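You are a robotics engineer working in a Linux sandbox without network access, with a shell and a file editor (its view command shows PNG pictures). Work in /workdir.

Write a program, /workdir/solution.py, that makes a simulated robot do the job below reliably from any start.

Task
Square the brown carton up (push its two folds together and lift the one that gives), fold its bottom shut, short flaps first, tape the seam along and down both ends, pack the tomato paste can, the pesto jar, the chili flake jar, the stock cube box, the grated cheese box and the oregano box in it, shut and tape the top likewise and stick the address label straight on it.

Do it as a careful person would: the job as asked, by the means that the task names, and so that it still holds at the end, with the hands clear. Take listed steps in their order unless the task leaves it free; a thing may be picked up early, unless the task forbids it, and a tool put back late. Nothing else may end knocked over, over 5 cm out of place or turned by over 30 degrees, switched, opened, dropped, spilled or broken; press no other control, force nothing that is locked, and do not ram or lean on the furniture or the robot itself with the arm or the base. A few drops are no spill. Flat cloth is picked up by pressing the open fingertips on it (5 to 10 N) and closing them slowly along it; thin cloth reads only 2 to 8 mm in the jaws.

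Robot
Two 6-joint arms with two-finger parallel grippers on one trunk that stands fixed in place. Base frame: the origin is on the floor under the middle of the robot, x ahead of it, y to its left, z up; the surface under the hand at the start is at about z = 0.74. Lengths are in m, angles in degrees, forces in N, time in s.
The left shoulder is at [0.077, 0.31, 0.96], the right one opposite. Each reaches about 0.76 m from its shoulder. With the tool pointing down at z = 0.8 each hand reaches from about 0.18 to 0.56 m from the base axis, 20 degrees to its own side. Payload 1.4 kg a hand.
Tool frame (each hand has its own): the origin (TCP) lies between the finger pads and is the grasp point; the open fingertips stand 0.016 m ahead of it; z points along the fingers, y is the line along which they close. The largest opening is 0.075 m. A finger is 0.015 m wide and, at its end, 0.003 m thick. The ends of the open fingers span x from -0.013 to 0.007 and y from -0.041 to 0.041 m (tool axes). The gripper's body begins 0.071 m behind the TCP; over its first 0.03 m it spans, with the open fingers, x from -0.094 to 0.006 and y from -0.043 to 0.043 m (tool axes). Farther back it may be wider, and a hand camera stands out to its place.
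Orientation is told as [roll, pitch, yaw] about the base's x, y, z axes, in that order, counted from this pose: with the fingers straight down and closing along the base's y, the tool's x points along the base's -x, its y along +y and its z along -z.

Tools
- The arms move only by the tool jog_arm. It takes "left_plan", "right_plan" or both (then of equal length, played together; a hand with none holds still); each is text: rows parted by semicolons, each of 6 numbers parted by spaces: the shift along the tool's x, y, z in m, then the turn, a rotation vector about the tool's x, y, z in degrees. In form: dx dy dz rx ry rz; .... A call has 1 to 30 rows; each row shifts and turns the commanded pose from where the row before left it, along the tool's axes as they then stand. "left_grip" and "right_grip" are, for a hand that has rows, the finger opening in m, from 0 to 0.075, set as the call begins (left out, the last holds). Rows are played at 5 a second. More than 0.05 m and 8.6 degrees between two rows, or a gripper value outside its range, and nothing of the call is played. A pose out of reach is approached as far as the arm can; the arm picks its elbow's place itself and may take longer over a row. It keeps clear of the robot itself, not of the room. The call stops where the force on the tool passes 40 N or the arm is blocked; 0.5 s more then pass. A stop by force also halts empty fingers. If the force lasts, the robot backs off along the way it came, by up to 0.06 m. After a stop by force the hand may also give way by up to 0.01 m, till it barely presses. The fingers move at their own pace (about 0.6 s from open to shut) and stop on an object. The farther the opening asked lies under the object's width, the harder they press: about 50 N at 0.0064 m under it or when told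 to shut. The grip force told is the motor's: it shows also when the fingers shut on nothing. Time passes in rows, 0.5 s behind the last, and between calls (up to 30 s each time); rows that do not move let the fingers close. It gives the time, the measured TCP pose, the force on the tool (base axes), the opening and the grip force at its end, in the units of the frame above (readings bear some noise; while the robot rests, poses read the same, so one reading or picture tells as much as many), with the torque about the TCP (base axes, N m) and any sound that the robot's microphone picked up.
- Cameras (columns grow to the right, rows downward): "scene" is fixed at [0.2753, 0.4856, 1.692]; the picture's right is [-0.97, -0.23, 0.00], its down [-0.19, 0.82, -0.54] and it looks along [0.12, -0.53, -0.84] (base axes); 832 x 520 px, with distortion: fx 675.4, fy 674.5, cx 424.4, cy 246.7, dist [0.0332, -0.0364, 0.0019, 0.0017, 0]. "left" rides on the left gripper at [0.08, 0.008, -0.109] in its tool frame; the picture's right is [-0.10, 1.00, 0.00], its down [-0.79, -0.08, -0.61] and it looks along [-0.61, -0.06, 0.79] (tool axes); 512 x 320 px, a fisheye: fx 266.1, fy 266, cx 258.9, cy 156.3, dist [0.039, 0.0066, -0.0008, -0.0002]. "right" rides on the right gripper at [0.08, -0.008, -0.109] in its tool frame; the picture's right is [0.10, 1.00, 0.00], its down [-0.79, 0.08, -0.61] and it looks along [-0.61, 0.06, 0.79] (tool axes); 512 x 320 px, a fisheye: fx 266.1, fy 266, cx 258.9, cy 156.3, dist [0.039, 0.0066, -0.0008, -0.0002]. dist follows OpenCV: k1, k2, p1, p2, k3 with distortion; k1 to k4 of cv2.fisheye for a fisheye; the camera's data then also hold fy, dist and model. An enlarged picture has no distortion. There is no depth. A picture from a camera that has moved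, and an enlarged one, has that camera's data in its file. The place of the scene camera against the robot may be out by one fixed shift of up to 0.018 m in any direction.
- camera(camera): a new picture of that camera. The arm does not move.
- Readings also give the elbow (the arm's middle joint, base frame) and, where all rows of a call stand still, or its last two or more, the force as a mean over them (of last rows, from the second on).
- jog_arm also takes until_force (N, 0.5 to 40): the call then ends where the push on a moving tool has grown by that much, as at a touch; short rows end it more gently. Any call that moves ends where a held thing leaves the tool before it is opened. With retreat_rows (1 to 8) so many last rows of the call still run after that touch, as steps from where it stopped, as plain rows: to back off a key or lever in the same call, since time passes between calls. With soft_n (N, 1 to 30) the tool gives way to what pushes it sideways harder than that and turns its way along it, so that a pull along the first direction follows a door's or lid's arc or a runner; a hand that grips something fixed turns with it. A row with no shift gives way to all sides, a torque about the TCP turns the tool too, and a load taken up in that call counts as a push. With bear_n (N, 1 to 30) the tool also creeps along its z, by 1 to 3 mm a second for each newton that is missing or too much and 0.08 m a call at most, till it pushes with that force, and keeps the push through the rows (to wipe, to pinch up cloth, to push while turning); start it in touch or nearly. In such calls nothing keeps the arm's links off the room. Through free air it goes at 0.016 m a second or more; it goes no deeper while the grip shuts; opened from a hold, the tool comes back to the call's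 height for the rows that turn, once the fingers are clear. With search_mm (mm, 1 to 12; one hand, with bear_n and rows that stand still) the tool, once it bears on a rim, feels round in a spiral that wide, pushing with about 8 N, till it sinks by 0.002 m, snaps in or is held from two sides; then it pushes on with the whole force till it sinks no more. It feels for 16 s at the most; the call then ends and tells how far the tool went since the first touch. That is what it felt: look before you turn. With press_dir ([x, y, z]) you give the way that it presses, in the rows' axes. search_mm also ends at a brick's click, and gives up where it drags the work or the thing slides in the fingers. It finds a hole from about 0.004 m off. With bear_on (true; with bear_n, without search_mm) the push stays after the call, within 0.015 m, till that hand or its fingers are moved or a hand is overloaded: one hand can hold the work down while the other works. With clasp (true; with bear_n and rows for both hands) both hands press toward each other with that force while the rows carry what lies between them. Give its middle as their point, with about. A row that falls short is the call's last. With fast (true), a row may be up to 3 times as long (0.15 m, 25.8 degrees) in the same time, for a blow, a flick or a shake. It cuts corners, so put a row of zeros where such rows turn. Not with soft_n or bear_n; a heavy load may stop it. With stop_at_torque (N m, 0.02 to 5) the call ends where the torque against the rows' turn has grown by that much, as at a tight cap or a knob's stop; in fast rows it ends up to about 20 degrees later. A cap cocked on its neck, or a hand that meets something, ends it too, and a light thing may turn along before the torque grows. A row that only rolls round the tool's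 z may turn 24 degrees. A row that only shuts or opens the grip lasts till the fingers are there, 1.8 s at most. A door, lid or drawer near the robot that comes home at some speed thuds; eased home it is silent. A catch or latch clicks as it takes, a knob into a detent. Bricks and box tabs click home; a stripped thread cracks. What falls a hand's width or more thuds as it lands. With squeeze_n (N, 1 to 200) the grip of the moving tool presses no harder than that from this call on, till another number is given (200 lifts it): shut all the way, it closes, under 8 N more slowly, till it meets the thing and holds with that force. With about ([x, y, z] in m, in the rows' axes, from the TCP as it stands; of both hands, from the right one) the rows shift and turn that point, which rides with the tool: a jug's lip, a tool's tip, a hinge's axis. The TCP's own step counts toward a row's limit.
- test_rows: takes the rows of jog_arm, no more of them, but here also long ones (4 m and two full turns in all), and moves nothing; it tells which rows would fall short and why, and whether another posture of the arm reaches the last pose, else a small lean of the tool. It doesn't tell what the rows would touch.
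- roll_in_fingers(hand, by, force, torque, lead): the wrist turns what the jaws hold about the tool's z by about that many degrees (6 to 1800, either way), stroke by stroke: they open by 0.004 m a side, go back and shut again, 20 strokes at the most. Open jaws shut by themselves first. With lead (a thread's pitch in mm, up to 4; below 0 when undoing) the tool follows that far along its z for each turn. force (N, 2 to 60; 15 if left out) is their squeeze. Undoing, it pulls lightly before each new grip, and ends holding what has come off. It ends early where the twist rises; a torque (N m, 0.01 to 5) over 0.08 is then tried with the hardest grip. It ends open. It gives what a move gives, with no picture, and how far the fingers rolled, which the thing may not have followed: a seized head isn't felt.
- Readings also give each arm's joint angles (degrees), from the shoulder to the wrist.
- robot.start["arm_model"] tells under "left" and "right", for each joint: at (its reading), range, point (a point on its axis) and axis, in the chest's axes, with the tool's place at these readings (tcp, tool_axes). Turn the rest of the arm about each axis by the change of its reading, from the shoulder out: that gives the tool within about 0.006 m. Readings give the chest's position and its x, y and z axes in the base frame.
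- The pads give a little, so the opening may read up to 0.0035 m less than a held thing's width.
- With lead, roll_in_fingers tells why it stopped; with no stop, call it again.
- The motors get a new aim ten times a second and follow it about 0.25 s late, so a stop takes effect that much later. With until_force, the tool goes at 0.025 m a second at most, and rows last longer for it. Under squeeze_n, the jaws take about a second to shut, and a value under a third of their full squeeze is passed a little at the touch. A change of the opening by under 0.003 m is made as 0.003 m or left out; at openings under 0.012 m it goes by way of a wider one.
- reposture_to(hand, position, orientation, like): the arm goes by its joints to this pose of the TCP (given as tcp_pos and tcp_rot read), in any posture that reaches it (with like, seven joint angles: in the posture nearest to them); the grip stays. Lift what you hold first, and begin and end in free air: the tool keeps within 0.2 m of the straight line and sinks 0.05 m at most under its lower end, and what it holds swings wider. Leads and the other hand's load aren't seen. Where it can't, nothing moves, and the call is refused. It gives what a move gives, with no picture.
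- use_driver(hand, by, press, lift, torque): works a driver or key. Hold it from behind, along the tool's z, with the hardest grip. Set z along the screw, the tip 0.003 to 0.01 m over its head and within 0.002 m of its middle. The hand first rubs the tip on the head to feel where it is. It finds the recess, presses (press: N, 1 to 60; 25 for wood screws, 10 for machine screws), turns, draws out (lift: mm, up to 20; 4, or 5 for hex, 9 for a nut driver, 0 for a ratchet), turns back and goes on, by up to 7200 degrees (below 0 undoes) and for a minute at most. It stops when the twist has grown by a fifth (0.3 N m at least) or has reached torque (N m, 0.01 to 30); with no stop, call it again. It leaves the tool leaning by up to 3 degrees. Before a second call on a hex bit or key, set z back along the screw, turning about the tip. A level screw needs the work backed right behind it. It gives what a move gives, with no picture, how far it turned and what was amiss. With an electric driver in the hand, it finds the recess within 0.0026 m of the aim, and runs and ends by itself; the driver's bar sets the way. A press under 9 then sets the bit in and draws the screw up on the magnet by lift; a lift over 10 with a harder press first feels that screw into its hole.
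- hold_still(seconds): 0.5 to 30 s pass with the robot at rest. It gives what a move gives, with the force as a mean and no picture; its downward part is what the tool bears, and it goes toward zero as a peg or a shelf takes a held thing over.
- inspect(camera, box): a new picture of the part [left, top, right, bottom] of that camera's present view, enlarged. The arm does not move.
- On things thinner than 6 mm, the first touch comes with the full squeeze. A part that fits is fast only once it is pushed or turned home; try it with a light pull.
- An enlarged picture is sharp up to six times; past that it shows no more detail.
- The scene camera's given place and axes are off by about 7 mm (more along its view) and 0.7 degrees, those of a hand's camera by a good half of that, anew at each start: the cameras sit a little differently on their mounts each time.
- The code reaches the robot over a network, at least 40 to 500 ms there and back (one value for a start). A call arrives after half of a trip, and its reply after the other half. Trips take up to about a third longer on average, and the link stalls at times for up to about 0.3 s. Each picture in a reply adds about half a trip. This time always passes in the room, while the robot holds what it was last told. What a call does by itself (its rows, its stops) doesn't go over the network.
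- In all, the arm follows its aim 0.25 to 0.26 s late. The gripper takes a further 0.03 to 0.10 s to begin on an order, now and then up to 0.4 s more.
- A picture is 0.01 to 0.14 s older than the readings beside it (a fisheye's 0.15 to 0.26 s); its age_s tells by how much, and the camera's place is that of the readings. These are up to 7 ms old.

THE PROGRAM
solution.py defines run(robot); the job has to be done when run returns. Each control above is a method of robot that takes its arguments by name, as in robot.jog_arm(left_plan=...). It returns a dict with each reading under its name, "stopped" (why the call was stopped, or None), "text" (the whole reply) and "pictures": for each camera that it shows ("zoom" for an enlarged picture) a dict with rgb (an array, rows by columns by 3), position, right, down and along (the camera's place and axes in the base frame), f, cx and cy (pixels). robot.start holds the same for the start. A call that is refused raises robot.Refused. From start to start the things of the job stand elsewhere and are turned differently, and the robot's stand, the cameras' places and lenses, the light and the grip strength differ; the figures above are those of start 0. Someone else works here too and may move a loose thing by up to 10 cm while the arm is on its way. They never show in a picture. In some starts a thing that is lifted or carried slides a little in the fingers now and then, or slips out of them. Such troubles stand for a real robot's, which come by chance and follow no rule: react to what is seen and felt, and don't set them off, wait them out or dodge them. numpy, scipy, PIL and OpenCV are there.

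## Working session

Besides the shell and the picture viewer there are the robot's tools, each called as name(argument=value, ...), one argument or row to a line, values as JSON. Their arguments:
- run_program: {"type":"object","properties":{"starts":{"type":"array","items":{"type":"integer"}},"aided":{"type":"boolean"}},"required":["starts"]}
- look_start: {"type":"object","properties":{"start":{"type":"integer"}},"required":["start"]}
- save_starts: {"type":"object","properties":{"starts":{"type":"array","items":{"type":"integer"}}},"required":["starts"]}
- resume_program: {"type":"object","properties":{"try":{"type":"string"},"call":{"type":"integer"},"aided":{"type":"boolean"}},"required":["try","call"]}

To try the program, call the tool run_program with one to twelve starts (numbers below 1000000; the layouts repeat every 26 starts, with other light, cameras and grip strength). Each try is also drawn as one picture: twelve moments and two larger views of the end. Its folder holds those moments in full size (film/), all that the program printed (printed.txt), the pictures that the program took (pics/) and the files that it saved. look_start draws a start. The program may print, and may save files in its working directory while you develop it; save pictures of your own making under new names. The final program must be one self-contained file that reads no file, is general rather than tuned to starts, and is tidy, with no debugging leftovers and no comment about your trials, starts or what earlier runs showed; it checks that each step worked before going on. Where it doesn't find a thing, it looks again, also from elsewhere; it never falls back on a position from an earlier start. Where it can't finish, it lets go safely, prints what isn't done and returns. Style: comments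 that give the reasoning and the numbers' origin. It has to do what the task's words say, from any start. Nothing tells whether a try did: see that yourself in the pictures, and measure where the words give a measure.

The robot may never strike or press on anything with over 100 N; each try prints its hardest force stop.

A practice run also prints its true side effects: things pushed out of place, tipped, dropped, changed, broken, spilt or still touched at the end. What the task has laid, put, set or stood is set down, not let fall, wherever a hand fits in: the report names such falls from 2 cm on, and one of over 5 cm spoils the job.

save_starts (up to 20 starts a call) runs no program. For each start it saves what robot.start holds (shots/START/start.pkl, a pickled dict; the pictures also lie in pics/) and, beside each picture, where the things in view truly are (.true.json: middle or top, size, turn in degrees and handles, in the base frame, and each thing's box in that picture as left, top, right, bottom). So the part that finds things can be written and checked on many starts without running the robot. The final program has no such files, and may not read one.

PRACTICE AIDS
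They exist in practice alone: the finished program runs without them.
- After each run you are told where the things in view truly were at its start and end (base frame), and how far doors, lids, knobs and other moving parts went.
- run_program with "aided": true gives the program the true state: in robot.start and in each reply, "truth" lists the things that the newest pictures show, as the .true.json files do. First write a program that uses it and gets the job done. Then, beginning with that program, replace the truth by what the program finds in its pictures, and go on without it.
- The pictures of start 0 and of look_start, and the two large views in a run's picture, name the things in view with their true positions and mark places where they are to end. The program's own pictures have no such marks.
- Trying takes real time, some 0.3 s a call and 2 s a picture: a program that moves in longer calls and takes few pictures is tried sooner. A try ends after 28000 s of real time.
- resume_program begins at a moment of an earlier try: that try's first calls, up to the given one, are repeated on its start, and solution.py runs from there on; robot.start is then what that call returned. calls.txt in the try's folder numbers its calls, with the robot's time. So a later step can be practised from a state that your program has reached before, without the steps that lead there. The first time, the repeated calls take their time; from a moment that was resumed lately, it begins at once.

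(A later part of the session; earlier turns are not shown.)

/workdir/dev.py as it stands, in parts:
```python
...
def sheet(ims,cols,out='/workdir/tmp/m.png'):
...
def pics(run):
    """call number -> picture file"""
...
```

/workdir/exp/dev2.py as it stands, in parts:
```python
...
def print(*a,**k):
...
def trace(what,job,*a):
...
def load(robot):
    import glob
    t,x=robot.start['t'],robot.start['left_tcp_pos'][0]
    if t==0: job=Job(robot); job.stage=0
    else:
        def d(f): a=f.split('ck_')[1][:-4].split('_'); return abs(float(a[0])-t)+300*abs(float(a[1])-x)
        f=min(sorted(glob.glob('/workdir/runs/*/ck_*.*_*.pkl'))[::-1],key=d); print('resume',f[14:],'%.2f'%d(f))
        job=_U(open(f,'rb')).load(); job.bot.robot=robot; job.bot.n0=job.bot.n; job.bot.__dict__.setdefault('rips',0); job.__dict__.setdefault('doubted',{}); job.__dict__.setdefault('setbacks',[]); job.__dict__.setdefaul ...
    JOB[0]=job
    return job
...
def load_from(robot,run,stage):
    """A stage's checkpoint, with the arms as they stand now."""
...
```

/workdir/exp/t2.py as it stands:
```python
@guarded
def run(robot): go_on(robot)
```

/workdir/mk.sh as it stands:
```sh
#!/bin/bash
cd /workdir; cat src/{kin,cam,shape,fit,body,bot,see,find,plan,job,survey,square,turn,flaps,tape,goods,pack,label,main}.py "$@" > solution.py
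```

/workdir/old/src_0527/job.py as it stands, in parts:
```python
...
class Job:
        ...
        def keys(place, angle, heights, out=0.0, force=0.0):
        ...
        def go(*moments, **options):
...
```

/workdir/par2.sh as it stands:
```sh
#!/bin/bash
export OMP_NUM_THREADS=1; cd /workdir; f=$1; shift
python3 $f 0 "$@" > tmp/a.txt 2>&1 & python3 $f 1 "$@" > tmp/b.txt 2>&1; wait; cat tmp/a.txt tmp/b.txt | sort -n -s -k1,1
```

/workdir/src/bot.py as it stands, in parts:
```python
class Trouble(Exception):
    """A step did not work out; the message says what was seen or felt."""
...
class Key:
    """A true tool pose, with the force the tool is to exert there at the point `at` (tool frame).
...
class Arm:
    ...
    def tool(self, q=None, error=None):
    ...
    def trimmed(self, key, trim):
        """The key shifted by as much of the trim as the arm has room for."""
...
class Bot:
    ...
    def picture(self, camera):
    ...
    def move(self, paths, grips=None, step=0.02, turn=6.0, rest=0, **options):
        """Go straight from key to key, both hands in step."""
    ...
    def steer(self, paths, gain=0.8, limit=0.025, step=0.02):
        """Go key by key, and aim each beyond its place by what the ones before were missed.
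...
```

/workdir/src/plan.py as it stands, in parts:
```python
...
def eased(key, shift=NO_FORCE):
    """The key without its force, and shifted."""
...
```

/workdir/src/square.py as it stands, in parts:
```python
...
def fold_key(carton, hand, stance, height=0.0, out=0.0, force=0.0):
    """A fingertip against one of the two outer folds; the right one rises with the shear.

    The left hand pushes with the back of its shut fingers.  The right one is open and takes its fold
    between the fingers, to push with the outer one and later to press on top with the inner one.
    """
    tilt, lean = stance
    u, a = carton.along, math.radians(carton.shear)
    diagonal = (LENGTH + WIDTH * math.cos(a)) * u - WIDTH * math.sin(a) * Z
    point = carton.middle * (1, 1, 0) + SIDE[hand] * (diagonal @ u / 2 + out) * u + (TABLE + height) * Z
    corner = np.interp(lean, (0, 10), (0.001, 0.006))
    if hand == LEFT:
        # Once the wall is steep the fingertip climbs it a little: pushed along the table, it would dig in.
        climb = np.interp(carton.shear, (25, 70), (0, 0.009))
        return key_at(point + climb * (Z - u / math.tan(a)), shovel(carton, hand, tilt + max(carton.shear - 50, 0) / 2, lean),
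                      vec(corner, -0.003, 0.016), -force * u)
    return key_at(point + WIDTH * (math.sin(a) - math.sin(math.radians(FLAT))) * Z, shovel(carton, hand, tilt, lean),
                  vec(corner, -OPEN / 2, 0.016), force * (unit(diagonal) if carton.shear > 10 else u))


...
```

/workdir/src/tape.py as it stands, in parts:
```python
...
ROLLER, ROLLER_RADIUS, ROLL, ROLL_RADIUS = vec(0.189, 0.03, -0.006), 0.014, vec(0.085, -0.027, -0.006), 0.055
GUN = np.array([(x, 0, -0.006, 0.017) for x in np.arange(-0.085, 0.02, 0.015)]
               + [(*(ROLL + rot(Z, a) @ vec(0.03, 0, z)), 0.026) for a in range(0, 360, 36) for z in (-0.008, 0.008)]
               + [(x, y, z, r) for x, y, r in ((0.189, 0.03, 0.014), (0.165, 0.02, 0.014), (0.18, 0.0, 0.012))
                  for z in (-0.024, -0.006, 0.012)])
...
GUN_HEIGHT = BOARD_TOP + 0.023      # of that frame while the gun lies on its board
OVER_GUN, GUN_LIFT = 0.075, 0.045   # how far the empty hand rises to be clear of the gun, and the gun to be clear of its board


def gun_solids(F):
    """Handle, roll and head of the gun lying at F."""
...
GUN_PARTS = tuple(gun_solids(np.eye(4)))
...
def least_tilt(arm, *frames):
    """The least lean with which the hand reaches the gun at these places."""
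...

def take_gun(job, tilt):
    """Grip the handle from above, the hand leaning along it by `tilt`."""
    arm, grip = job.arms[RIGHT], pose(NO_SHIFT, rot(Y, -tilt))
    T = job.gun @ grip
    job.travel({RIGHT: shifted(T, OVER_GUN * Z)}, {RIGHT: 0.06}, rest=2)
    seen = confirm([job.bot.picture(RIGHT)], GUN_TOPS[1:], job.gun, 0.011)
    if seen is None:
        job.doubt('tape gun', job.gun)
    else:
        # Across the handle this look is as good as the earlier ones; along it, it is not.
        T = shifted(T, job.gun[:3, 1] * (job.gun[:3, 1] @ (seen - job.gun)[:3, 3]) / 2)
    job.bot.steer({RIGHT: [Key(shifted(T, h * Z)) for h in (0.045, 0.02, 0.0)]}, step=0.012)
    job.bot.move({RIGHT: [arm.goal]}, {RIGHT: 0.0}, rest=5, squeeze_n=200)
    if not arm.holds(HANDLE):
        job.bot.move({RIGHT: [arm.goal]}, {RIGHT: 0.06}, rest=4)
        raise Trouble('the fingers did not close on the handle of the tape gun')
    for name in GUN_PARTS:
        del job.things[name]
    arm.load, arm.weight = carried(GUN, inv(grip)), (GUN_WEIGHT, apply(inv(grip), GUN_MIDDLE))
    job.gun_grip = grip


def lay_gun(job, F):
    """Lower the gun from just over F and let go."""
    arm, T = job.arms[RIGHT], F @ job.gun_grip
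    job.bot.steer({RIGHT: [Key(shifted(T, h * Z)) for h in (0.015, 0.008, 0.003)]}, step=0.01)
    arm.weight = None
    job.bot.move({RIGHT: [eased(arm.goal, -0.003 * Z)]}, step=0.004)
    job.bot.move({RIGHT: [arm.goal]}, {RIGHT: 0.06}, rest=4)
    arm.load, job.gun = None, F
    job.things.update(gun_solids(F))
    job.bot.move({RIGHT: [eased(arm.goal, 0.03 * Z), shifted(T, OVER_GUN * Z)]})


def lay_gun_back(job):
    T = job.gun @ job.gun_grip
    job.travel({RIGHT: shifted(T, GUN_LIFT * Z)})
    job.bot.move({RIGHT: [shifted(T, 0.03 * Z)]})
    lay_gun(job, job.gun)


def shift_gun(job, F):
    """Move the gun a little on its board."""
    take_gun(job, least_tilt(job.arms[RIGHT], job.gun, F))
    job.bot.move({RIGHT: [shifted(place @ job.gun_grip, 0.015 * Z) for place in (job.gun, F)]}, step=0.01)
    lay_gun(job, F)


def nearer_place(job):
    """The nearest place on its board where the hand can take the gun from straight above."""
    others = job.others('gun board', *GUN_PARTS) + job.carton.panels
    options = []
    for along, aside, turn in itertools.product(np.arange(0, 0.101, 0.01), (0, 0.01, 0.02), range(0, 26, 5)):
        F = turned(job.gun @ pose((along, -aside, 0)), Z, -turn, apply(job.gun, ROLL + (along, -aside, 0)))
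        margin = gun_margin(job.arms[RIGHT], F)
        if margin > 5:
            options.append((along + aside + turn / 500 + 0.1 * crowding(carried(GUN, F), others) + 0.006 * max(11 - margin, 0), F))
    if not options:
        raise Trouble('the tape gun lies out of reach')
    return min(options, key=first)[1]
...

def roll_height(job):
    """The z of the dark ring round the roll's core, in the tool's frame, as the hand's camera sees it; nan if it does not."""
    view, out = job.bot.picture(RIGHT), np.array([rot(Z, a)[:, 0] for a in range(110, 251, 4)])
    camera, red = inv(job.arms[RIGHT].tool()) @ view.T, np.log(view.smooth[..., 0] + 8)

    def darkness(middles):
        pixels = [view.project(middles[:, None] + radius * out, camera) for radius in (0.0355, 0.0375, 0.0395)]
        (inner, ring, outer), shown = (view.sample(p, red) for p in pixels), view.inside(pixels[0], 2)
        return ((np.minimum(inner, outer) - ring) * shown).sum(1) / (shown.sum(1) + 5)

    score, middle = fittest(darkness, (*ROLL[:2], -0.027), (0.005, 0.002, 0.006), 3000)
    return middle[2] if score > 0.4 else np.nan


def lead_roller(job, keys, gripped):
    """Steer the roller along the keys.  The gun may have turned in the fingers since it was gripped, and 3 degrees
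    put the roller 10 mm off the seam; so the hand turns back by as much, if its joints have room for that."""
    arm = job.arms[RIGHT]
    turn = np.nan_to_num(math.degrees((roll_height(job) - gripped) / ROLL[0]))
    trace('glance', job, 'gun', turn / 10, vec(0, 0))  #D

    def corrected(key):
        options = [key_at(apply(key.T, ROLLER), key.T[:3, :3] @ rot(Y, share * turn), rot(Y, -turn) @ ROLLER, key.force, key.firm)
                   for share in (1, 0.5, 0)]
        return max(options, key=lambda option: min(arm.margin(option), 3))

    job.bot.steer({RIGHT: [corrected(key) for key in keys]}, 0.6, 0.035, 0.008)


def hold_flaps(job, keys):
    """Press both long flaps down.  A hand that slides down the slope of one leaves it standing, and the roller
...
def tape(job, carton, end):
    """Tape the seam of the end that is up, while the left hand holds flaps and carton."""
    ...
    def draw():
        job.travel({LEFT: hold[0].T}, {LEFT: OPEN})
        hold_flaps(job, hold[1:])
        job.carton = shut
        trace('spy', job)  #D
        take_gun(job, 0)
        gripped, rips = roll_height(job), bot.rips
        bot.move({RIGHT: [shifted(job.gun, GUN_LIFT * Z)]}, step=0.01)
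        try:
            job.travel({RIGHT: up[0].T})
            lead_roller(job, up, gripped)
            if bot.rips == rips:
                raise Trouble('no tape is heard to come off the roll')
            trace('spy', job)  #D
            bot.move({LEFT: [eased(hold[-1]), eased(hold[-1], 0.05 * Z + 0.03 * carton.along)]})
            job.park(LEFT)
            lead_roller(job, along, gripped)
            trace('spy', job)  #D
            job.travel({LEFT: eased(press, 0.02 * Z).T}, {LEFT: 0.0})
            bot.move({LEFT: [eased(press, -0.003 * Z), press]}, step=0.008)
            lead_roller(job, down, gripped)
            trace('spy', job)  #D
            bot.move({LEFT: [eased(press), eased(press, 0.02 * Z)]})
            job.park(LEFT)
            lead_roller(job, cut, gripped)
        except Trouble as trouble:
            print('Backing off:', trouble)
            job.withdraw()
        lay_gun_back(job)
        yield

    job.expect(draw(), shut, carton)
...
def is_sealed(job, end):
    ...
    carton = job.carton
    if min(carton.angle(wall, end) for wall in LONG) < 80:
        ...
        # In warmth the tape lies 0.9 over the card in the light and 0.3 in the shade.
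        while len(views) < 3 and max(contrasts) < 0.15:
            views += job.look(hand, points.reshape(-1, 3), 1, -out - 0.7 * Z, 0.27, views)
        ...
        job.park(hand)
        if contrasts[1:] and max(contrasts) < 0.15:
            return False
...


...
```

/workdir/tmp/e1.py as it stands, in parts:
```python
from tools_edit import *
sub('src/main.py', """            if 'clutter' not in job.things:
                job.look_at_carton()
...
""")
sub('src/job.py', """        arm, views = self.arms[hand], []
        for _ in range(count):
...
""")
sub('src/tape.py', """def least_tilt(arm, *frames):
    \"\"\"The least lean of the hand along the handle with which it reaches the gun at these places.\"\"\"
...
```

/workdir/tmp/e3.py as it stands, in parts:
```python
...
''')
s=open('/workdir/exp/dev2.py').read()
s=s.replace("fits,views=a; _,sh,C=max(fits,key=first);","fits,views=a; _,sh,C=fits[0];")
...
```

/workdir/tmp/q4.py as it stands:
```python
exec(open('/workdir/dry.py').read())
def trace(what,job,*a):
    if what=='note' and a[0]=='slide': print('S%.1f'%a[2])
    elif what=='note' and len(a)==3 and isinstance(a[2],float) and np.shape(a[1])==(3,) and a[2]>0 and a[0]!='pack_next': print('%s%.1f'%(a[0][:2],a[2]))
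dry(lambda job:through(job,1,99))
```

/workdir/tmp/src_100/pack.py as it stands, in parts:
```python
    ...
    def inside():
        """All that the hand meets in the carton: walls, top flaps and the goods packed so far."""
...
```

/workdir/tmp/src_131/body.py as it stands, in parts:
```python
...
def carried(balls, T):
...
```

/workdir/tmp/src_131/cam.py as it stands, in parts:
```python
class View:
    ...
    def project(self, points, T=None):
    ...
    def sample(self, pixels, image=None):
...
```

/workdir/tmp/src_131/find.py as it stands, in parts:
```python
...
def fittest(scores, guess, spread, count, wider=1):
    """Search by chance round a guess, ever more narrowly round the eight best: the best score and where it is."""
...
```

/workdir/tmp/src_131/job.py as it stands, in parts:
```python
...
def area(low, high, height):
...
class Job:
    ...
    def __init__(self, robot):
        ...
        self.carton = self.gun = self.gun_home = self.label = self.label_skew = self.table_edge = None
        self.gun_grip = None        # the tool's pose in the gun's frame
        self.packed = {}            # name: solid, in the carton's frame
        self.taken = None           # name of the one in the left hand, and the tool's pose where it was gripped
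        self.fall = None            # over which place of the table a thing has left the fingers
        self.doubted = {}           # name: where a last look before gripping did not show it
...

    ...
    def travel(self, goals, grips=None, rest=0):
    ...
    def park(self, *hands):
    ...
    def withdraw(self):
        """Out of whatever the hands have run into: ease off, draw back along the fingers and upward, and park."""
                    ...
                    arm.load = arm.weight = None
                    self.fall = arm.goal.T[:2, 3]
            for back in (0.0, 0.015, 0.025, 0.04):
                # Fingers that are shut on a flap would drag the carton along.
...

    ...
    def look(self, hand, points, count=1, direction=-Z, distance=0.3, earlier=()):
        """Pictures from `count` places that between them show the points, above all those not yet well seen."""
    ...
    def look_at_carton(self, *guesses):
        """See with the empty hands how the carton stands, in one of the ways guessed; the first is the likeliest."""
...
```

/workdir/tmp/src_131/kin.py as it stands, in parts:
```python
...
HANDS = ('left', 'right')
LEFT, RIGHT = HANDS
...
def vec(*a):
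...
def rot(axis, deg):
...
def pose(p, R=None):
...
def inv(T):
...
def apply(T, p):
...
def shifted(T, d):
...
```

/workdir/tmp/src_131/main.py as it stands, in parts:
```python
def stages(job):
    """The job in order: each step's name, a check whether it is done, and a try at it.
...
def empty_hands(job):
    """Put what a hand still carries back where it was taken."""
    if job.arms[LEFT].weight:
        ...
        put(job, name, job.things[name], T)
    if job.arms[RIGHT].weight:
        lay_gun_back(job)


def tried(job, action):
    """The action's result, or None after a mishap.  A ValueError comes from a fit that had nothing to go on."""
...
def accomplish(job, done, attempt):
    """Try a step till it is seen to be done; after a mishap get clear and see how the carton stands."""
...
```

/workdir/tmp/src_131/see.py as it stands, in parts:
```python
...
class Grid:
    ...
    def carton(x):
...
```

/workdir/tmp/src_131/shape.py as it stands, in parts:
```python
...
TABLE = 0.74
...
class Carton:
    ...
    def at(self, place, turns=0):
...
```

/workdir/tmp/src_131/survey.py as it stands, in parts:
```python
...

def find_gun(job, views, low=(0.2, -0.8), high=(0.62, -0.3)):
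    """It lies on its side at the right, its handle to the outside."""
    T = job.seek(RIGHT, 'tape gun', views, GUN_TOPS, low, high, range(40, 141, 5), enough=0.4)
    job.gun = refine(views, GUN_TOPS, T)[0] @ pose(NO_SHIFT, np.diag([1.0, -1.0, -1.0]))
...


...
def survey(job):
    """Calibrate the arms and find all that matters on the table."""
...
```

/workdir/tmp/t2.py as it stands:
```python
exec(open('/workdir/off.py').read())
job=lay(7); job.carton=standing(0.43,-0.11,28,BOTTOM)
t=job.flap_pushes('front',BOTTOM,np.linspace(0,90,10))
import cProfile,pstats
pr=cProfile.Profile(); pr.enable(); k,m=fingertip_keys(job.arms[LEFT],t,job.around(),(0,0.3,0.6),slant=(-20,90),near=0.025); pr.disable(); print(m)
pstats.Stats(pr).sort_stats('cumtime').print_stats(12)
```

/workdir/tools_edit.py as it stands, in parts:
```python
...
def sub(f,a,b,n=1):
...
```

```bash
cd /workdir && python3 - <<'E'
from tools_edit import sub
import re
s=open('src/tape.py').read()
a=s.index('def roll_height(job):'); b=s.index('def lead_roller(')
s=s[:a]+s[b:]
open('src/tape.py','w').write(s)
sub('src/tape.py','def take_gun(job, tilt):','''def roll_height(job):
    """The z, in the gun's frame, at which the hand's camera sees the dark ring round the roll's red core; nan if it does not."""
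    view, out = job.bot.picture(RIGHT), np.array([rot(Z, a)[:, 0] for a in range(110, 251, 4)])
    camera, logs = job.gun_grip @ inv(job.arms[RIGHT].tool()) @ view.T, np.log(view.smooth + 8)
    red, redness = logs[..., 0], np.clip(logs[..., 0] - logs[..., 1], 0.3, 1.0)

    def scores(middles):
        pixels = [view.project(middles[:, None] + radius * out, camera) for radius in (0.033, 0.0355, 0.0375, 0.0395, 0.043)]
        (inner, dark, outer), shown = (view.sample(p, red) for p in pixels[1:4]), view.inside(pixels[0], 2)
        contrast = np.minimum(inner, outer) - dark + view.sample(pixels[0], redness) - view.sample(pixels[4], redness)
        return (contrast * shown).sum(1) / (shown.sum(1) + 5)

    score, middle = fittest(scores, (*ROLL[:2], -0.02), (0.006, 0.002, 0.013), 4000)
    return middle[2] if score > 0.8 else np.nan


def gun_slip(job):
    """How far the roll has sunk towards the fingertips since the grip.

    One picture does not tell whether the gun has slid or turned, so from then on there is to be room for both.
    """
    sunk = np.nan_to_num(roll_height(job) - job.roll_gripped)
    if abs(sunk) > FIRM_SEAT:
        slips = pose(sunk * Z), pose(NO_SHIFT, rot(Y, -math.degrees(sunk / ROLL[0])))
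        job.arms[RIGHT].load = np.vstack([carried(GUN, inv(job.gun_grip) @ slip) for slip in slips])
    trace('glance', job, 'gun', sunk * 10, vec(0, 0))  #D
    return sunk


def take_gun(job, tilt):''')
sub('src/tape.py','''    job.gun_grip = grip


def lay_gun(job, F):
    """Lower the gun from just over F and let go."""
    arm, T = job.arms[RIGHT], F @ job.gun_grip
    job.bot.steer({RIGHT: [Key(shifted(T, h * Z)) for h in (0.015, 0.008, 0.003)]}, step=0.01)
    arm.weight = None
    job.bot.move({RIGHT: [eased(arm.goal, -0.003 * Z)]}, step=0.004)
    job.bot.move({RIGHT: [arm.goal]}, {RIGHT: 0.06}, rest=4)
    arm.load, job.gun = None, F
    job.things.update(gun_solids(F))
    job.bot.move({RIGHT: [eased(arm.goal, 0.03 * Z), shifted(T, OVER_GUN * Z)]})


def lay_gun_back(job):
    T = job.gun @ job.gun_grip
    job.travel({RIGHT: shifted(T, GUN_LIFT * Z)})
    job.bot.move({RIGHT: [shifted(T, 0.03 * Z)]})
    lay_gun(job, job.gun)
''','''    job.gun_grip = grip
    job.roll_gripped = roll_height(job)


def lay_gun(job, F):
    """Lower the gun from over F and let go.  If it has slid in the fingers, it comes to rest as much sooner."""
    arm, T, sunk = job.arms[RIGHT], F @ job.gun_grip, max(gun_slip(job), 0)
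    heights = [h + sunk for h in (0.03, 0.015, 0.008) if T[2, 3] + h + sunk < arm.goal.T[2, 3] + 0.001] + [0.003 + sunk]
    job.bot.steer({RIGHT: [Key(shifted(T, h * Z)) for h in heights]}, step=0.01)
    try:
        arm.weight = None
        job.bot.move({RIGHT: [eased(arm.goal, -0.003 * Z)]}, step=0.004)
        # If it has turned instead, only its head rests yet, and the hand goes on down for as long as the gun turns back.
        for _ in range(int(sunk / 0.008)):
            before = arm.tool()[2, 3]
            job.bot.move({RIGHT: [eased(arm.goal, -0.008 * Z)]}, step=0.004)
            if before - arm.tool()[2, 3] < 0.004:
                break
    except Trouble as trouble:
        print('The tape gun rests sooner than thought:', trouble)
    job.bot.move({RIGHT: [arm.goal]}, {RIGHT: 0.06}, rest=4)
    arm.load, job.gun = None, F
    job.things.update(gun_solids(F))
    job.bot.move({RIGHT: [eased(arm.goal, 0.02 * Z), shifted(T, OVER_GUN * Z)]})


def lay_gun_back(job):
    """The way ends as high over the board as need be for a gun that hangs low, if the arm reaches that."""
    arm, T = job.arms[RIGHT], job.gun @ job.gun_grip
    lowest = apply(T, arm.load[:, :3])[:, 2].min()
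    lift = Key(shifted(T, GUN_LIFT * Z))
    job.travel({RIGHT: arm.trimmed(lift, max(GUN_HEIGHT - 0.012 - lowest, 0) * Z).T})
    lay_gun(job, job.gun)


def retrieve_gun(job):
    """Find the gun that has slipped out of the fingers, and lay it back on its board."""
    place, low, high = job.gun, (job.table_edge, -0.75), (0.68, 0.0)
    find_gun(job, job.look(RIGHT, area(low, high, TABLE + 0.05), 3), low, high, range(0, 360, 6))
    try:
        take_gun(job, least_tilt(job.arms[RIGHT], job.gun, place))
        job.bot.move({RIGHT: [eased(job.arms[RIGHT].goal, GUN_LIFT * Z)]}, step=0.01)
    finally:
        job.gun = place
    lay_gun_back(job)
''')
sub('src/tape.py','''def lead_roller(job, keys, gripped):
    """Steer the roller along the keys.  The gun may have turned in the fingers since it was gripped, and 3 degrees
    put the roller 10 mm off the seam; so the hand turns back by as much, if its joints have room for that."""
    arm = job.arms[RIGHT]
    turn = np.nan_to_num(math.degrees((roll_height(job) - gripped) / ROLL[0]))
    trace('glance', job, 'gun', turn / 10, vec(0, 0))  #D
''','''def lead_roller(job, keys, most_slip=np.inf):
    """Steer the roller along the keys.  The gun may have turned in the fingers since it was gripped, and 3 degrees
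    put the roller 10 mm off the seam; so the hand turns back by as much, if its joints have room for that."""
    arm, sunk = job.arms[RIGHT], gun_slip(job)
    if abs(sunk) > most_slip:
        raise Trouble('the tape gun has slipped in the fingers')
    turn = math.degrees(sunk / ROLL[0])
''')
sub('src/tape.py','gripped, rips = roll_height(job), bot.rips','rips = bot.rips')
sub('src/tape.py','lead_roller(job, up, gripped)','lead_roller(job, up, FIRM_SEAT)')
for w in ('along','down','cut'): sub('src/tape.py','lead_roller(job, %s, gripped)'%w,'lead_roller(job, %s)'%w)
sub('src/tape.py','''            job.withdraw()
        lay_gun_back(job)
''','''            job.withdraw()
        if right.weight:
            lay_gun_back(job)
''')
sub('src/tape.py','''clear of its board
''','''clear of its board
FIRM_SEAT = 0.007                   # how far the roll may sink in the grip: 5 degrees, for which the wrist can still make up
''')
sub('src/tape.py','while len(views) < 3 and max(contrasts) < 0.15:','while len(views) < 3 and max(contrasts) < 0.15:')
sub('src/tape.py','if contrasts[1:] and max(contrasts) < 0.15:','if contrasts[1:] and max(contrasts) < 0.11:')
sub('src/survey.py','def find_gun(job, views, low=(0.2, -0.8), high=(0.62, -0.3)):','def find_gun(job, views, low=(0.2, -0.8), high=(0.62, -0.3), angles=range(40, 141, 5)):')
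sub('src/survey.py','low, high, range(40, 141, 5), enough=0.4)','low, high, angles, enough=0.4)')
sub('src/job.py',"""        self.gun_grip = None        # the tool's pose in the gun's frame
""","""        self.gun_grip = None        # the tool's pose in the gun's frame
        self.roll_gripped = None    # how high the camera saw the gun's roll right after that grip
        self.gun_fallen = False     # whether the gun has left the fingers and is yet to be picked up
""")
sub('src/job.py',"""                    self.fall = arm.goal.T[:2, 3]
""","""                    if hand == LEFT:
                        self.fall = arm.goal.T[:2, 3]
                    else:
                        self.gun_fallen = True
""")
sub('src/tape.py','''    job.gun_grip = grip
    job.roll''','''    job.gun_grip, job.gun_fallen = grip, False
    job.roll''')
sub('src/main.py','''    if job.arms[RIGHT].weight:
        lay_gun_back(job)
''','''    if job.arms[RIGHT].weight:
        lay_gun_back(job)
    if job.gun_fallen:
        retrieve_gun(job)
''')
sub('src/main.py','"""Put what a hand still carries back where it was taken."""','"""Put what a hand still carries back where it was taken, and the gun also if it has fallen."""')
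sub('exp/dev2.py',"job.__dict__.setdefault('fall',None);","job.__dict__.setdefault('fall',None); job.__dict__.setdefault('gun_fallen',False);")
E
grep -n "weight" src/label.py src/pack.py src/goods.py | head -20; python3 -c "
import numpy as np
exec(open('dry.py').read())
print(GUN[:,2].max(), (GUN[:,2]+GUN[:,3]).max())
" ; cat dry.py | head -60
```

```text
src/pack.py:89:    arm.load, arm.weight = carried(skin(solid), inv(T)), (1.0, apply(inv(T), solid[0][:3, 3]))
src/pack.py:108:    arm.load = arm.weight = job.taken = None
src/goods.py:45:    def add(total, view, along, out, colour, weight):
src/goods.py:47:        weight = weight * view.visible(pixels)
src/goods.py:48:        total += (weight * likeness(view.sample(pixels, view.smooth), colour)).sum(1), weight.sum(1)
0.012 0.027999999999999997 # dry run header: the real steps, routes and reach checks, with no robot and all sensing taken as fine
import re
_src=open('/workdir/off.py').read()
SENSED=['the fingertips met no carton','a fingertip has missed its fold','neither fold gives','the carton has slipped','the fingers have missed']
def _open(f):
    s=open(f).read()
    for m in SENSED: s=re.sub(r"raise Trouble\('%s.*"%m,'pass',s)
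    return s
exec(_src.replace("compile(open(f'/workdir/src/{_f}.py').read()","compile(_open(f'/workdir/src/{_f}.py')"))
def _follow(self,aims,grips=None,*a,**k):
    for h,g in (grips or {}).items(): self.arms[h].grip=self.arms[h].gap=g
    for h,q in aims.items(): self.arms[h].aim=q[-1]
    self.n=getattr(self,'n',0)+1
Bot.play=lambda s,a,g=None,**k:_follow(s,a,g); Bot.follow=_follow; Bot.wait=lambda s,t:None; Bot.picture=lambda s,*a:type("V",(),{})()
_tool=Arm.tool
Arm.tool=lambda self,q=None,error=None: self.goal.T if q is None and hasattr(self,'goal') else _tool(self,q,error)
Arm.holds=lambda s,w:True
def fit_carton(views,guess,*a): return 99,0.9,guess
find_gun=find_label=find_goods=lambda *a:None
def glance(views,name,solid,reach): return solid[0]
def label_near(views,edge,*a): return 1,edge
def roll_height(job): job.bot.rips+=1; return 0
def find(*a): return 1,None
def confirm(v,p,T,*a): return T
_look=Job.look
is_sealed=lambda job,end:min(job.carton.angle(w,end) for w in LONG)>80
Job.look=lambda s,h,p,count=1,*a,**k:_look(s,h,p,1,*a,**k)
_play=Bot.follow
def _f2(self,aims,grips=None,*a,**k):
    _play(self,aims,grips)
    for h,g in (grips or {}).items():
        if g==0 and k.get('squeeze_n'): self.arms[h].gap=0.022 if h==RIGHT else 0.045
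Bot.follow=_f2
NOTE={'slide','tumble'}
def trace(what,job,*a):
    if what=='note' and a[0]=='restage': print('RS',a[1][:4],'%.1f %.1f;'%a[2:]); return
    if what=='note' and a[0] in('slot','other slot'): print('%.1f'%a[1]); return
    if what=='note' and a[0] in('over','label seen'): return
    if what=='note' and (a[0] in NOTE or len(a)==3 and isinstance(a[2],float) and np.shape(a[1])==(3,)):
        print(*['(%d,%d,%d)'%tuple(np.rint(x*[100,100,1])) if isinstance(x,np.ndarray) else '%.2f'%x if isinstance(x,float) else x[:6] for x in (a[0],a[-2],a[-1])],end='; ')
_print=print
def print(*a,**k): _print(*a,**{'end':' ',**k})
def through(job,a=1,b=99):
    job.bot.robot.Refused=KeyError; del_=job.things.pop('clutter',None)
    for i,(name,done,attempt) in list(enumerate(stages(job)))[a:b+1]:
        if not accomplish(job,done,attempt): print('GAVE UP',name); return
def dry(steps,layouts=None):
    for n in (layouts or [int(a) for a in sys.argv[2:]] or LAY)[int(sys.argv[1])::2]:
        job=lay(n); t0=time.time(); print(n)
        for h,arm in job.arms.items(): arm.goal=Key(parked(h))
        try: steps(job)
        except Trouble as t: print('TROUBLE',t)
        except Exception: import traceback; print(' | '.join(l.strip()[:110] for l in traceback.format_exc().splitlines() if '^' not in l)[-330:])
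        print('%.0fs'%(time.time()-t0),end='\n',flush=True)
import pickle,glob,types
class _U(pickle.Unpickler):
    def persistent_load(self,p): return globals()[p[2:]]
def ck(run,stage):
    for f in glob.glob('/workdir/runs/%s/ck_*.pkl'%run):
        job=_U(open(f,'rb')).load()
```

```bash
cd /workdir && export PYTHONPATH=$PYTHONPATH:/workdir && ./mk.sh exp/dev2.py exp/t2.py && ./par2.sh tmp/q4.py 12 5 2>&1 | tail; ls runs/132_start220/*.pkl | grep ck_ | tail -3
```

```text
5 op0.1 S0.7 op0.7 ti0.7 fo0.5 S0.8 fo0.8 ta1.0 ti1.9 ti0.7 fo1.1 S0.8 cl0.7 S1.0 ta1.0 st0.9 45s
12 op0.7 ti0.7 fo0.4 S0.8 fo0.8 ta1.0 ti1.5 ti0.5 fo1.0 S0.9 cl0.8 S0.7 ta0.7 st0.9 44s
runs/132_start220/ck_250.20_0.4178.pkl
runs/132_start220/ck_305.10_0.3404.pkl
runs/132_start220/ck_386.50_0.4351.pkl
```

resume_program(
  try="132_start220",
  call=165,
)

```text
start 220: the program ran to its end; ended at 1629 s after 586 calls; force stops 0; side effects: none; picture: runs/133_start220/film.png
truly, at the start (base frame, m): brown carton middle [0.463, 0.029, 0.742], turned -65.0 degrees; tomato paste can middle [0.363, 0.37, 0.78], turned -94.0 degrees; brown carton inside top [0.422, 0.011, 0.828], turned -65.0 degrees; pesto jar middle [0.461, 0.372, 0.782], turned -89.0 degrees; chili flake jar middle [0.559, 0.374, 0.784], turned -84.0 degrees; stock cube box middle [0.364, 0.27, 0.764], turned -90.0 degrees; grated cheese box middle [0.462, 0.272, 0.778], turned -85.0 degrees; oregano box middle [0.56, 0.274, 0.774], turned -91.0 degrees; address label middle [0.554, -0.37, 0.815], turned -80.0 degrees; brown carton left bottom flap middle [0.366, 0.024, 0.749], turned to 0.0 degrees (shut 90.0, open 0.0); brown carton front bottom flap middle [0.377, -0.01, 0.742], turned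 to 0.0 degrees (shut 90.0, open 0.0); goods board middle [0.461, 0.322, 0.744], turned -89.0 degrees; brown carton back bottom flap middle [0.448, -0.164, 0.752], turned to 0.0 degrees (shut 90.0, open 0.0); brown carton left wall middle [0.448, 0.061, 0.749], turned to 2.0 degrees (shut 90.0, open 0.0); brown carton left top flap middle [0.53, 0.099, 0.749], turned to 0.0 degrees (shut 90.0, open 0.0); brown carton back wall middle [0.534, -0.125, 0.752], turned to 178.0 degrees (shut 90.0, open 0.0)
truly, at the end (base frame, m): brown carton middle [0.626, -0.069, 0.792], turned -74.0 degrees; address label middle [0.498, -0.097, 0.845], turned 20.0 degrees; red tape gun middle [0.411, -0.47, 0.778], turned 85.0 degrees; packing board middle [0.398, -0.466, 0.744], turned -94.0 degrees; goods board middle [0.462, 0.322, 0.744], turned -89.0 degrees; label feeder middle [0.579, -0.366, 0.777], turned -78.0 degrees; brown carton right top flap middle [0.565, -0.169, 0.839], turned to 89.8 degrees (shut 90.0, open 0.0); brown carton back top flap middle [0.501, -0.105, 0.843], turned to 90.0 degrees (shut 90.0, open 0.0); brown carton back wall middle [0.459, -0.117, 0.792], turned to 89.8 degrees (shut 90.0, open 0.0); brown carton right wall middle [0.577, -0.21, 0.792], turned to 90.2 degrees (shut 90.0, open 0.0)
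truly, parts that move: brown carton left bottom flap turns from 90 (shut) to 0 (open) degrees: 0 at the start, 0 to 148.7 on the way, 89.7 at the end; brown carton front bottom flap turns from 90 (shut) to 0 (open) degrees: 0 at the start, -1.7 to 90.3 on the way, 90 at the end; brown carton back bottom flap turns from 90 (shut) to 0 (open) degrees: 0 at the start, -1.5 to 90.3 on the way, 90 at the end; brown carton left wall turns from 90 (shut) to 0 (open) degrees: 2 at the start, 2 to 135 on the way, 90.2 at the end; brown carton left top flap turns from 90 (shut) to 0 (open) degrees: 0 at the start, -0.6 to 106.6 on the way, 89.8 at the end; brown carton back wall turns from 90 (shut) to 0 (open) degrees: 178 at the start, 45 to 178 on the way, 89.8 at the end; brown carton front top flap turns from 90 (shut) to 0 (open) degrees: 0 at the start, -4.3 to 90.3 on the way, 90 at the end; brown carton back top flap turns from 90 (shut) to 0 (open) degrees: 0 at the start, 0 to 90.3 on the way, 90 at the end
```

```bash
cd /workdir && head -24 runs/133_start220/out.txt | cut -c1-260; tail -8 runs/133_start220/out.txt | cut -c1-260; export PYTHONPATH=$PYTHONPATH:/workdir; cat ends.py
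```

```text
resume 132_start220/ck_386.50_0.4351.pkl 1.22
[tape 59]169 tape (0.448,-0.116,35.8) 1
171 hold (-8.58,7.44,2.97)
[glance 73 73 d0,2][glance gun 37 d0,0]Backing off: the tape gun has slipped in the fingers
[glance gun 38 d0,0]205 LOOK75 106,87,106 k1 453,-123,36 sh92 53,89,53,87/1,2,0,1 
[tape 71]209 tape (0.453,-0.123,35.5) 1
211 hold (-10.3,6.7,4.19)
[glance 71 71 d-2,0][glance gun 6 d0,0][glance gun 7 d0,0][glance gun 7 d0,0][glance gun 7 d0,0]<280 snap>[glance gun 15 d0,0]293 LOOK94 106,106,22 k1 457,-127,35 sh91 90,90,90,90/1,1,0,-0 
295 tape end 1 (0.81)
298 tape end 1 (0.443)
== 6 tape the bottom: call 299 t 664 cpu 11
299 tip_over (0.457,-0.127,35.1) 1.43
299 tumble (0.457,-0.127,35.1) (0.522,-0.12,24) 1.43
304 felt {-0.00079 -0.0032}
317 LOOK93 132,132,52,46 k2 531,-117,24 sh90 90,90,90,90/1,1,-1,3 
== 7 lay it on its back: call 317 t 696 cpu 12
317 tip_over (0.531,-0.117,23.7) 0.407
317 slide (0.502,-0.12,0) 0.567
321 felt {-0.00195 -0.000812}
332 LOOK80 70,70,78 k2 503,-118,-1 sh89 90,90,90,90/3,1,-1,2 
332 tip_over (0.503,-0.118,-0.764) 0.742
332 tumble (0.503,-0.118,-0.764) (0.322,0.06,0) 0.742
337 pinch left 2.7 (-1.75,1.23,0.862)
343 pinch right 2.7 (-0.143,0.316,-0.794)
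[label 56]707 stick_label (0.545,-0.0906,16.7) 0.662
707 label 38 20
   STOP 718 stopped in row 3 (right hand): the held thing left the tool; the comma
     r 3 rows; aims -16,23,143,-44,88,73 -16,23,143,-44,88,73 -16,23,143,-44,88,73 read -16,23,0,143,-46,88,73 tcp 496,-376,847 F 1,-1,-1 from -16,23,143,-44,88,73
746 LOOK90 88,88 k3 547,-92,17 sh90 90,90,90,90/90,90,90,90 
750 label seen 0.7784491 4
== 19 stick the label on: call 750 t 1625 cpu 49
END
import sys,glob
from PIL import Image, ImageDraw
run=sys.argv[1]; ds=sorted(glob.glob('/workdir/runs/%s_start*'%run))
W,H=320,200
m=Image.new('RGB',(W*4,H*((2*len(ds)+3)//4)))
for i,d in enumerate(ds):
    im=Image.open(d+'/film.png')
    for k in range(2):
        c=im.crop((640*k,600,640*k+640,1000)).resize((W,H)); ImageDraw.Draw(c).text((2,2),d[-3:],fill='yellow')
        j=2*i+k; m.paste(c,(j%4*W,j//4*H))
m.save('/workdir/tmp/m.png')
```

```bash
cd /workdir && cat src/label.py && export PYTHONPATH=$PYTHONPATH:/workdir && python3 - <<'E'
from dev import *
P=pics('133_start220'); ks=sorted(P)[-9:]; print(ks)
sheet([cv2.resize(np.array(Image.open(P[c]).convert('RGB')),None,fx=.8,fy=.8,interpolation=cv2.INTER_AREA) for c in ks[-6:]],3)
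E
tail -48 runs/133_start220/calls.txt | tr '\n' ';' | sed 's/ s / /g'
```

```text
LABEL_LENGTH, LABEL_WIDTH, LABEL_HEIGHT = 0.114, 0.076, TABLE + 0.075
BITE = 0.012                        # of the 0.02 that overhang the feeder's bar
# The pinched edge's way along and over the label: in to it and, peeling, up and back.
TO_LABEL, PEEL = ((-0.035, 0.015), (-0.025, 0), (-0.02, 0), (-0.008, 0), (0, 0)), ((-0.002, 0.02), (-0.012, 0.035), (-0.03, 0.06), (-0.05, 0.1))
# The label is stiff, and shutting jaws tilt its end to their own slant: so they shut by steps as they rise with it.
PINCH, PINCH_GAPS = ((0.001, 0.004), (0.002, 0.009), (0.003, 0.012)), (0.013, 0.007, 0.0)
# Likewise over its place on the carton.  It hangs from the fingers, and its far end takes hold at 0.075.
LAYING = ((0.035, 0.11), (0.035, 0.095), (0.035, 0.085), (0.034, 0.075), (0.026, 0.06), (0.017, 0.045), (0.01, 0.03), (0.006, 0.018))
AWAY = ((-0.01, 0.02), (-0.03, 0.03), (-0.04, 0.06))


def pinches(edge, way, pitch, twist):
    """Keys with the label between the fingertips; `edge` is the middle of its near edge, x along it."""
    R = edge[:3, :3] @ rot(Y, pitch) @ rot(Z, -twist) @ np.column_stack([Y, Z, X])
    return [key_at(apply(edge, (x + BITE, 0, z)), R, TIP) for x, z in way]


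def label_place(carton):
    """As on the instruction card: lengthwise in the middle of the near long flap."""
    return pose(carton.middle + (HALF[2] + 0.001) * Z - LABEL_LENGTH / 2 * carton.along - 0.042 * carton.across, rot(Z, carton.place[2] + 90))


def label_near(views, edge, reach, angles=(0,)):
    """Score and pose of the label, looked for round the one with that edge."""
    middle = apply(edge, (LABEL_LENGTH / 2, 0, 0))
    return find(views, [part(0, 0, middle[2], LABEL_LENGTH, LABEL_WIDTH, WHITE)], middle[:2] - reach, middle[:2] + reach, yaw_of(edge) + np.array(angles))


def peel_label(job, pitch, twist):
    bot, taking = job.bot, pinches(job.label, TO_LABEL, pitch, twist)
    job.travel({RIGHT: taking[0].T}, {RIGHT: 0.022}, rest=2)
    bot.steer({RIGHT: taking[1:]}, step=0.01)
    trim = apply(job.arms[RIGHT].goal.T, TIP) - apply(taking[-1].T, TIP)
    for key, gap in zip(pinches(shifted(job.label, trim), PINCH, pitch, twist), PINCH_GAPS):
        bot.move({RIGHT: [key]})
        bot.close(RIGHT, gap)
    job.arms[RIGHT].load = np.zeros((0, 4))
    bot.move({RIGHT: pinches(job.label, PEEL, pitch, twist)}, step=0.006)


def stick_label(job, carton):
    """The right hand peels the label off and lays it; the left pins it down and then presses it on all along."""
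    bot, left, right, place = job.bot, job.arms[LEFT], job.arms[RIGHT], label_place(carton)

    def ease(keys, gap, solids):
        return min(min(right.margin(key) / 10, clearance(arm_balls(RIGHT, key.T, gap), solids) / 0.005, 1) for key in keys)

    def stance(pitch, twist):
        return min(ease(pinches(job.label, TO_LABEL[::4] + PEEL[-1:], pitch, twist), 0.022, job.around('label', 'feeder') + carton.panels),
                   ease(pinches(place, LAYING[::7] + AWAY[1:], 35, twist), 0.012, job.around() + carton.panels)) - abs(twist) / 200

    merit, pitch, twist = max(((stance(*option), *option) for option in itertools.product((32, 38, 26), (0, 10, 20, 30, -10, -20))), key=first)
    yield merit
    laying = pinches(place, LAYING, 35, twist)
    touches = [Touch(apply(place, (x, 0, 0)), -Z, -7 * Z, carton.panels) for x in (0.07, 0.05, 0.025, 0.008, 0.1)]
    touches[0].avoid = arm_balls(RIGHT, laying[-1].T, 0.012)
    (pin, *dabs), merit = fingertip_keys(left, touches, job.around())
    yield merit
    yield
    trace('note', job, 'label', pitch, twist)  #D
    job.park(LEFT)
    if right.load is None:
        peel_label(job, pitch, twist)
    right.load = np.array([(*apply(inv(right.goal.T), apply(right.goal.T, (0, 0, 0.035)) - drop * Z), 0.03) for drop in (0, 0.04)])
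    job.travel({RIGHT: laying[0].T}, rest=2)
    right.load = right.load[:0]
    bot.steer({RIGHT: laying[1:]}, step=0.01)
    bot.travel({LEFT: eased(pin, 0.03 * Z).T}, job.everything(), {LEFT: 0.0})
    bot.move({LEFT: [eased(pin, -0.002 * Z), pin]}, step=0.008)
    right.load = None
    bot.move({RIGHT: [right.goal]}, {RIGHT: 0.012}, rest=3)
    bot.move({RIGHT: pinches(place, AWAY, 35, twist)}, step=0.005)
    job.park(RIGHT)
    for dab in dabs:
        bot.move({LEFT: [eased(left.goal), eased(left.goal, 0.015 * Z), eased(dab, 0.015 * Z), eased(dab, -0.002 * Z), dab]}, step=0.008)
    bot.move({LEFT: [eased(left.goal), eased(left.goal, 0.04 * Z)]})
    job.park(LEFT)
def label_carton(job, liked):
    """Stick the label on, unless an earlier try has left it there, and see how straight it lies."""
    def on_carton():
        place = label_place(job.carton)
        views = job.look(RIGHT, apply(place, [(x, y, 0) for x in (0, 0.114) for y in (-0.04, 0.04)]), 2, distance=0.26)
        score, T = label_near(views, place, 0.05, range(-30, 31, 2))
        trace('note', job, 'label seen', score, wrap(yaw_of(T) - yaw_of(place), 180))  #D
        job.label_skew = abs(wrap(yaw_of(T) - yaw_of(place), 180)) if score > 0.3 else None

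    if job.arms[RIGHT].load is None:
        points = apply(job.label, [(x, y, 0) for x in (0, 0.057, 0.114) for y in (-0.05, 0.05)])
        try:
            find_label(job, job.look(RIGHT, points, 2, distance=0.26), points[:, :2].mean(0) - 0.13, points[:, :2].mean(0) + 0.13)
        except Trouble:
            return on_carton()
    job.do(stick_label, liked)
    job.look_at_carton()
    on_carton()
[697, 699, 702, 705, 707, 745, 746, 748, 750]
704 1526.9 jog_arm;705 1527.3 camera;706 1529.0 jog_arm;707 1529.5 camera;708 1531.5 jog_arm;709 1533.2 jog_arm;710 1536.7 jog_arm;711 1538.0 jog_arm;712 1539.2 jog_arm;713 1540.5 jog_arm;714 1541.7 jog_arm;715 1542.8 jog_arm;716 1544.5 jog_arm;717 1545.7 jog_arm;718 1547.0 jog_arm;719 1548.2 reposture_to;720 1549.7 jog_arm;721 1550.9 jog_arm;722 1552.6 jog_arm;723 1557.6 jog_arm;724 1562.2 jog_arm;725 1563.6 jog_arm;726 1564.9 jog_arm;727 1566.1 jog_arm;728 1567.4 jog_arm;729 1568.8 jog_arm;730 1570.1 jog_arm;731 1571.4 jog_arm;732 1575.6 jog_arm;733 1579.9 jog_arm;734 1582.1 jog_arm;735 1583.8 jog_arm;736 1588.0 jog_arm;737 1590.7 jog_arm;738 1594.0 jog_arm;739 1597.6 jog_arm;740 1601.0 jog_arm;741 1606.1 jog_arm;742 1607.8 jog_arm;743 1612.0 jog_arm;744 1615.8 jog_arm;745 1616.2 camera;746 1616.9 camera;747 1622.6 jog_arm;748 1623.0 camera;749 1624.8 jog_arm;750 1625.2 camera;751 1629.2 jog_arm;
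```

View /workdir/tmp/m.png

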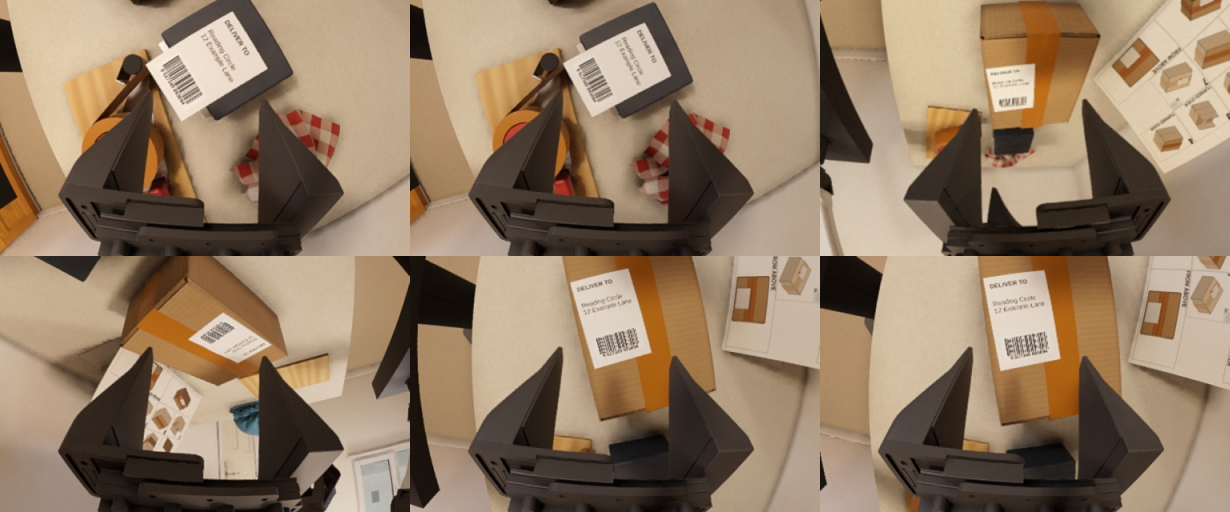

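```bash
cd /workdir && cat > exp/t3.py <<'E'
@guarded
def run(robot):
    job=load_from(robot,'132_start220',6); job.gun_fallen=True; job.fall=None
    job.carton=job.carton.at((0.446,-0.139,33))
    for n in GUN_PARTS: del job.things[n]
    job.park(*HANDS); job.look_at_carton()
    name,done,attempt=stages(job)[6]
    print(accomplish(job,done,attempt)); job.park(*HANDS)
E
./mk.sh exp/dev2.py exp/t3.py; sed -n '312,326p' runs/132_start220/calls.txt | tr '\n' ';'
```

```text
312 697.3 s jog_arm;313 697.8 s camera;314 699.7 s jog_arm;315 700.2 s camera;316 702.6 s jog_arm;317 703.0 s camera;318 705.7 s jog_arm;319 706.1 s camera;320 708.7 s jog_arm;321 709.1 s camera;322 711.3 s jog_arm;323 711.7 s camera;324 714.3 s jog_arm;325 716.0 s jog_arm;326 718.0 s jog_arm;
```

resume_program(
  try="132_start220",
  call=313,
)

```text
start 220: the program ran to its end; ended at 1192 s after 179 calls; force stops 0; side effects: none; picture: runs/134_start220/film.png
truly, at the start (base frame, m): brown carton middle [0.463, 0.029, 0.742], turned -65.0 degrees; tomato paste can middle [0.363, 0.37, 0.78], turned -94.0 degrees; brown carton inside top [0.422, 0.011, 0.828], turned -65.0 degrees; pesto jar middle [0.461, 0.372, 0.782], turned -89.0 degrees; chili flake jar middle [0.559, 0.374, 0.784], turned -84.0 degrees; stock cube box middle [0.364, 0.27, 0.764], turned -90.0 degrees; grated cheese box middle [0.462, 0.272, 0.778], turned -85.0 degrees; oregano box middle [0.56, 0.274, 0.774], turned -91.0 degrees; address label middle [0.554, -0.37, 0.815], turned -80.0 degrees; brown carton left bottom flap middle [0.366, 0.024, 0.749], turned to 0.0 degrees (shut 90.0, open 0.0); brown carton front bottom flap middle [0.377, -0.01, 0.742], turned to 0.0 degrees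 (shut 90.0, open 0.0); goods board middle [0.461, 0.322, 0.744], turned -89.0 degrees; brown carton back bottom flap middle [0.448, -0.164, 0.752], turned to 0.0 degrees (shut 90.0, open 0.0); brown carton left wall middle [0.448, 0.061, 0.749], turned to 2.0 degrees (shut 90.0, open 0.0); brown carton left top flap middle [0.53, 0.099, 0.749], turned to 0.0 degrees (shut 90.0, open 0.0); brown carton back wall middle [0.534, -0.125, 0.752], turned to 178.0 degrees (shut 90.0, open 0.0)
truly, at the end (base frame, m): brown carton middle [0.377, -0.169, 0.876], turned -55.0 degrees; tomato paste can middle [0.363, 0.37, 0.78], turned -94.0 degrees; brown carton inside top [0.447, -0.119, 0.921], turned -55.0 degrees; pesto jar middle [0.461, 0.372, 0.782], turned -89.0 degrees; chili flake jar middle [0.559, 0.374, 0.784], turned -84.0 degrees; stock cube box middle [0.364, 0.27, 0.764], turned -90.0 degrees; grated cheese box middle [0.462, 0.272, 0.778], turned -85.0 degrees; oregano box middle [0.56, 0.274, 0.774], turned -91.0 degrees; address label middle [0.554, -0.37, 0.815], turned -80.0 degrees; red tape gun middle [0.288, -0.339, 0.769], turned 175.0 degrees; brown carton front bottom flap middle [0.412, -0.144, 0.927], turned to 90.3 degrees (shut 90.0, open 0.0); packing board middle [0.398, -0.466, 0.744], turned -94.0 degrees; brown carton right bottom flap middle [0.492, -0.182, 0.923], turned to 90.2 degrees (shut 90.0, open 0.0); brown carton right wall middle [0.517, -0.217, 0.876], turned to 90.8 degrees (shut 90.0, open 0.0); goods board middle [0.461, 0.322, 0.744], turned -89.0 degrees; brown carton front top flap middle [0.377, -0.169, 0.783], turned to -0.0 degrees (shut 90.0, open 0.0)
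truly, parts that move: brown carton left bottom flap turns from 90 (shut) to 0 (open) degrees: 0 at the start, 0 to 90.2 on the way, 90.2 at the end; brown carton front bottom flap turns from 90 (shut) to 0 (open) degrees: 0 at the start, 0 to 90.3 on the way, 90.3 at the end; brown carton back bottom flap turns from 90 (shut) to 0 (open) degrees: 0 at the start, 0 to 90.3 on the way, 90.3 at the end; brown carton left wall turns from 90 (shut) to 0 (open) degrees: 2 at the start, 2 to 90.9 on the way, 90.8 at the end; brown carton left top flap turns from 90 (shut) to 0 (open) degrees: 0 at the start, 0 to 0 on the way, -0 at the end; brown carton back wall turns from 90 (shut) to 0 (open) degrees: 178 at the start, 89.1 to 178 on the way, 89.2 at the end; brown carton right bottom flap turns from 90 (shut) to 0 (open) degrees: 88.2 at the start, 88.2 to 90.2 on the way, 90.2 at the end; brown carton right wall turns from 90 (shut) to 0 (open) degrees: 90.9 at the start, 90.8 to 90.9 on the way, 90.8 at the end
```

```bash
cd /workdir && cut -c1-260 runs/134_start220/out.txt | head -40
```

```text
172 LOOK79 59,4 k1 450,-116,36 sh91 88,90,86,81/1,1,2,-2 
[tape 24][tape 27][tape 28][tape 24]Backing off: the tape gun is not to be seen
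199 LOOK91 96,96 k1 450,-115,36 sh91 89,90,88,85/-0,1,3,-1 
[tape 33][tape 34][tape 34][tape 33]Backing off: the tape gun is not to be seen
225 LOOK81 74,74 k1 448,-117,36 sh92 91,90,87,85/1,1,-0,3 
[tape 26][tape 26][tape 30][tape 27]Backing off: the tape gun is not to be seen
250 LOOK90 74,74 k1 448,-115,35 sh92 91,90,87,86/1,2,3,3 
[tape 18][tape 20][tape 20][tape 20]Backing off: the tape gun is not to be seen
276 LOOK83 66,66 k1 450,-116,35 sh91 88,90,86,86/1,1,3,-1 
[tape 17][tape 31][tape 31][tape 28]Backing off: the tape gun is not to be seen
302 LOOK86 100,100 k1 449,-116,36 sh92 87,90,86,86/0,1,1,0 
[tape 14][tape 14][tape 14][tape 23]Backing off: the tape gun is not to be seen
328 LOOK95 98,98 k1 450,-117,36 sh91 85,90,87,86/1,0,1,-1 
[tape 18][tape 21][tape 22][tape 20]Backing off: the tape gun is not to be seen
False
```

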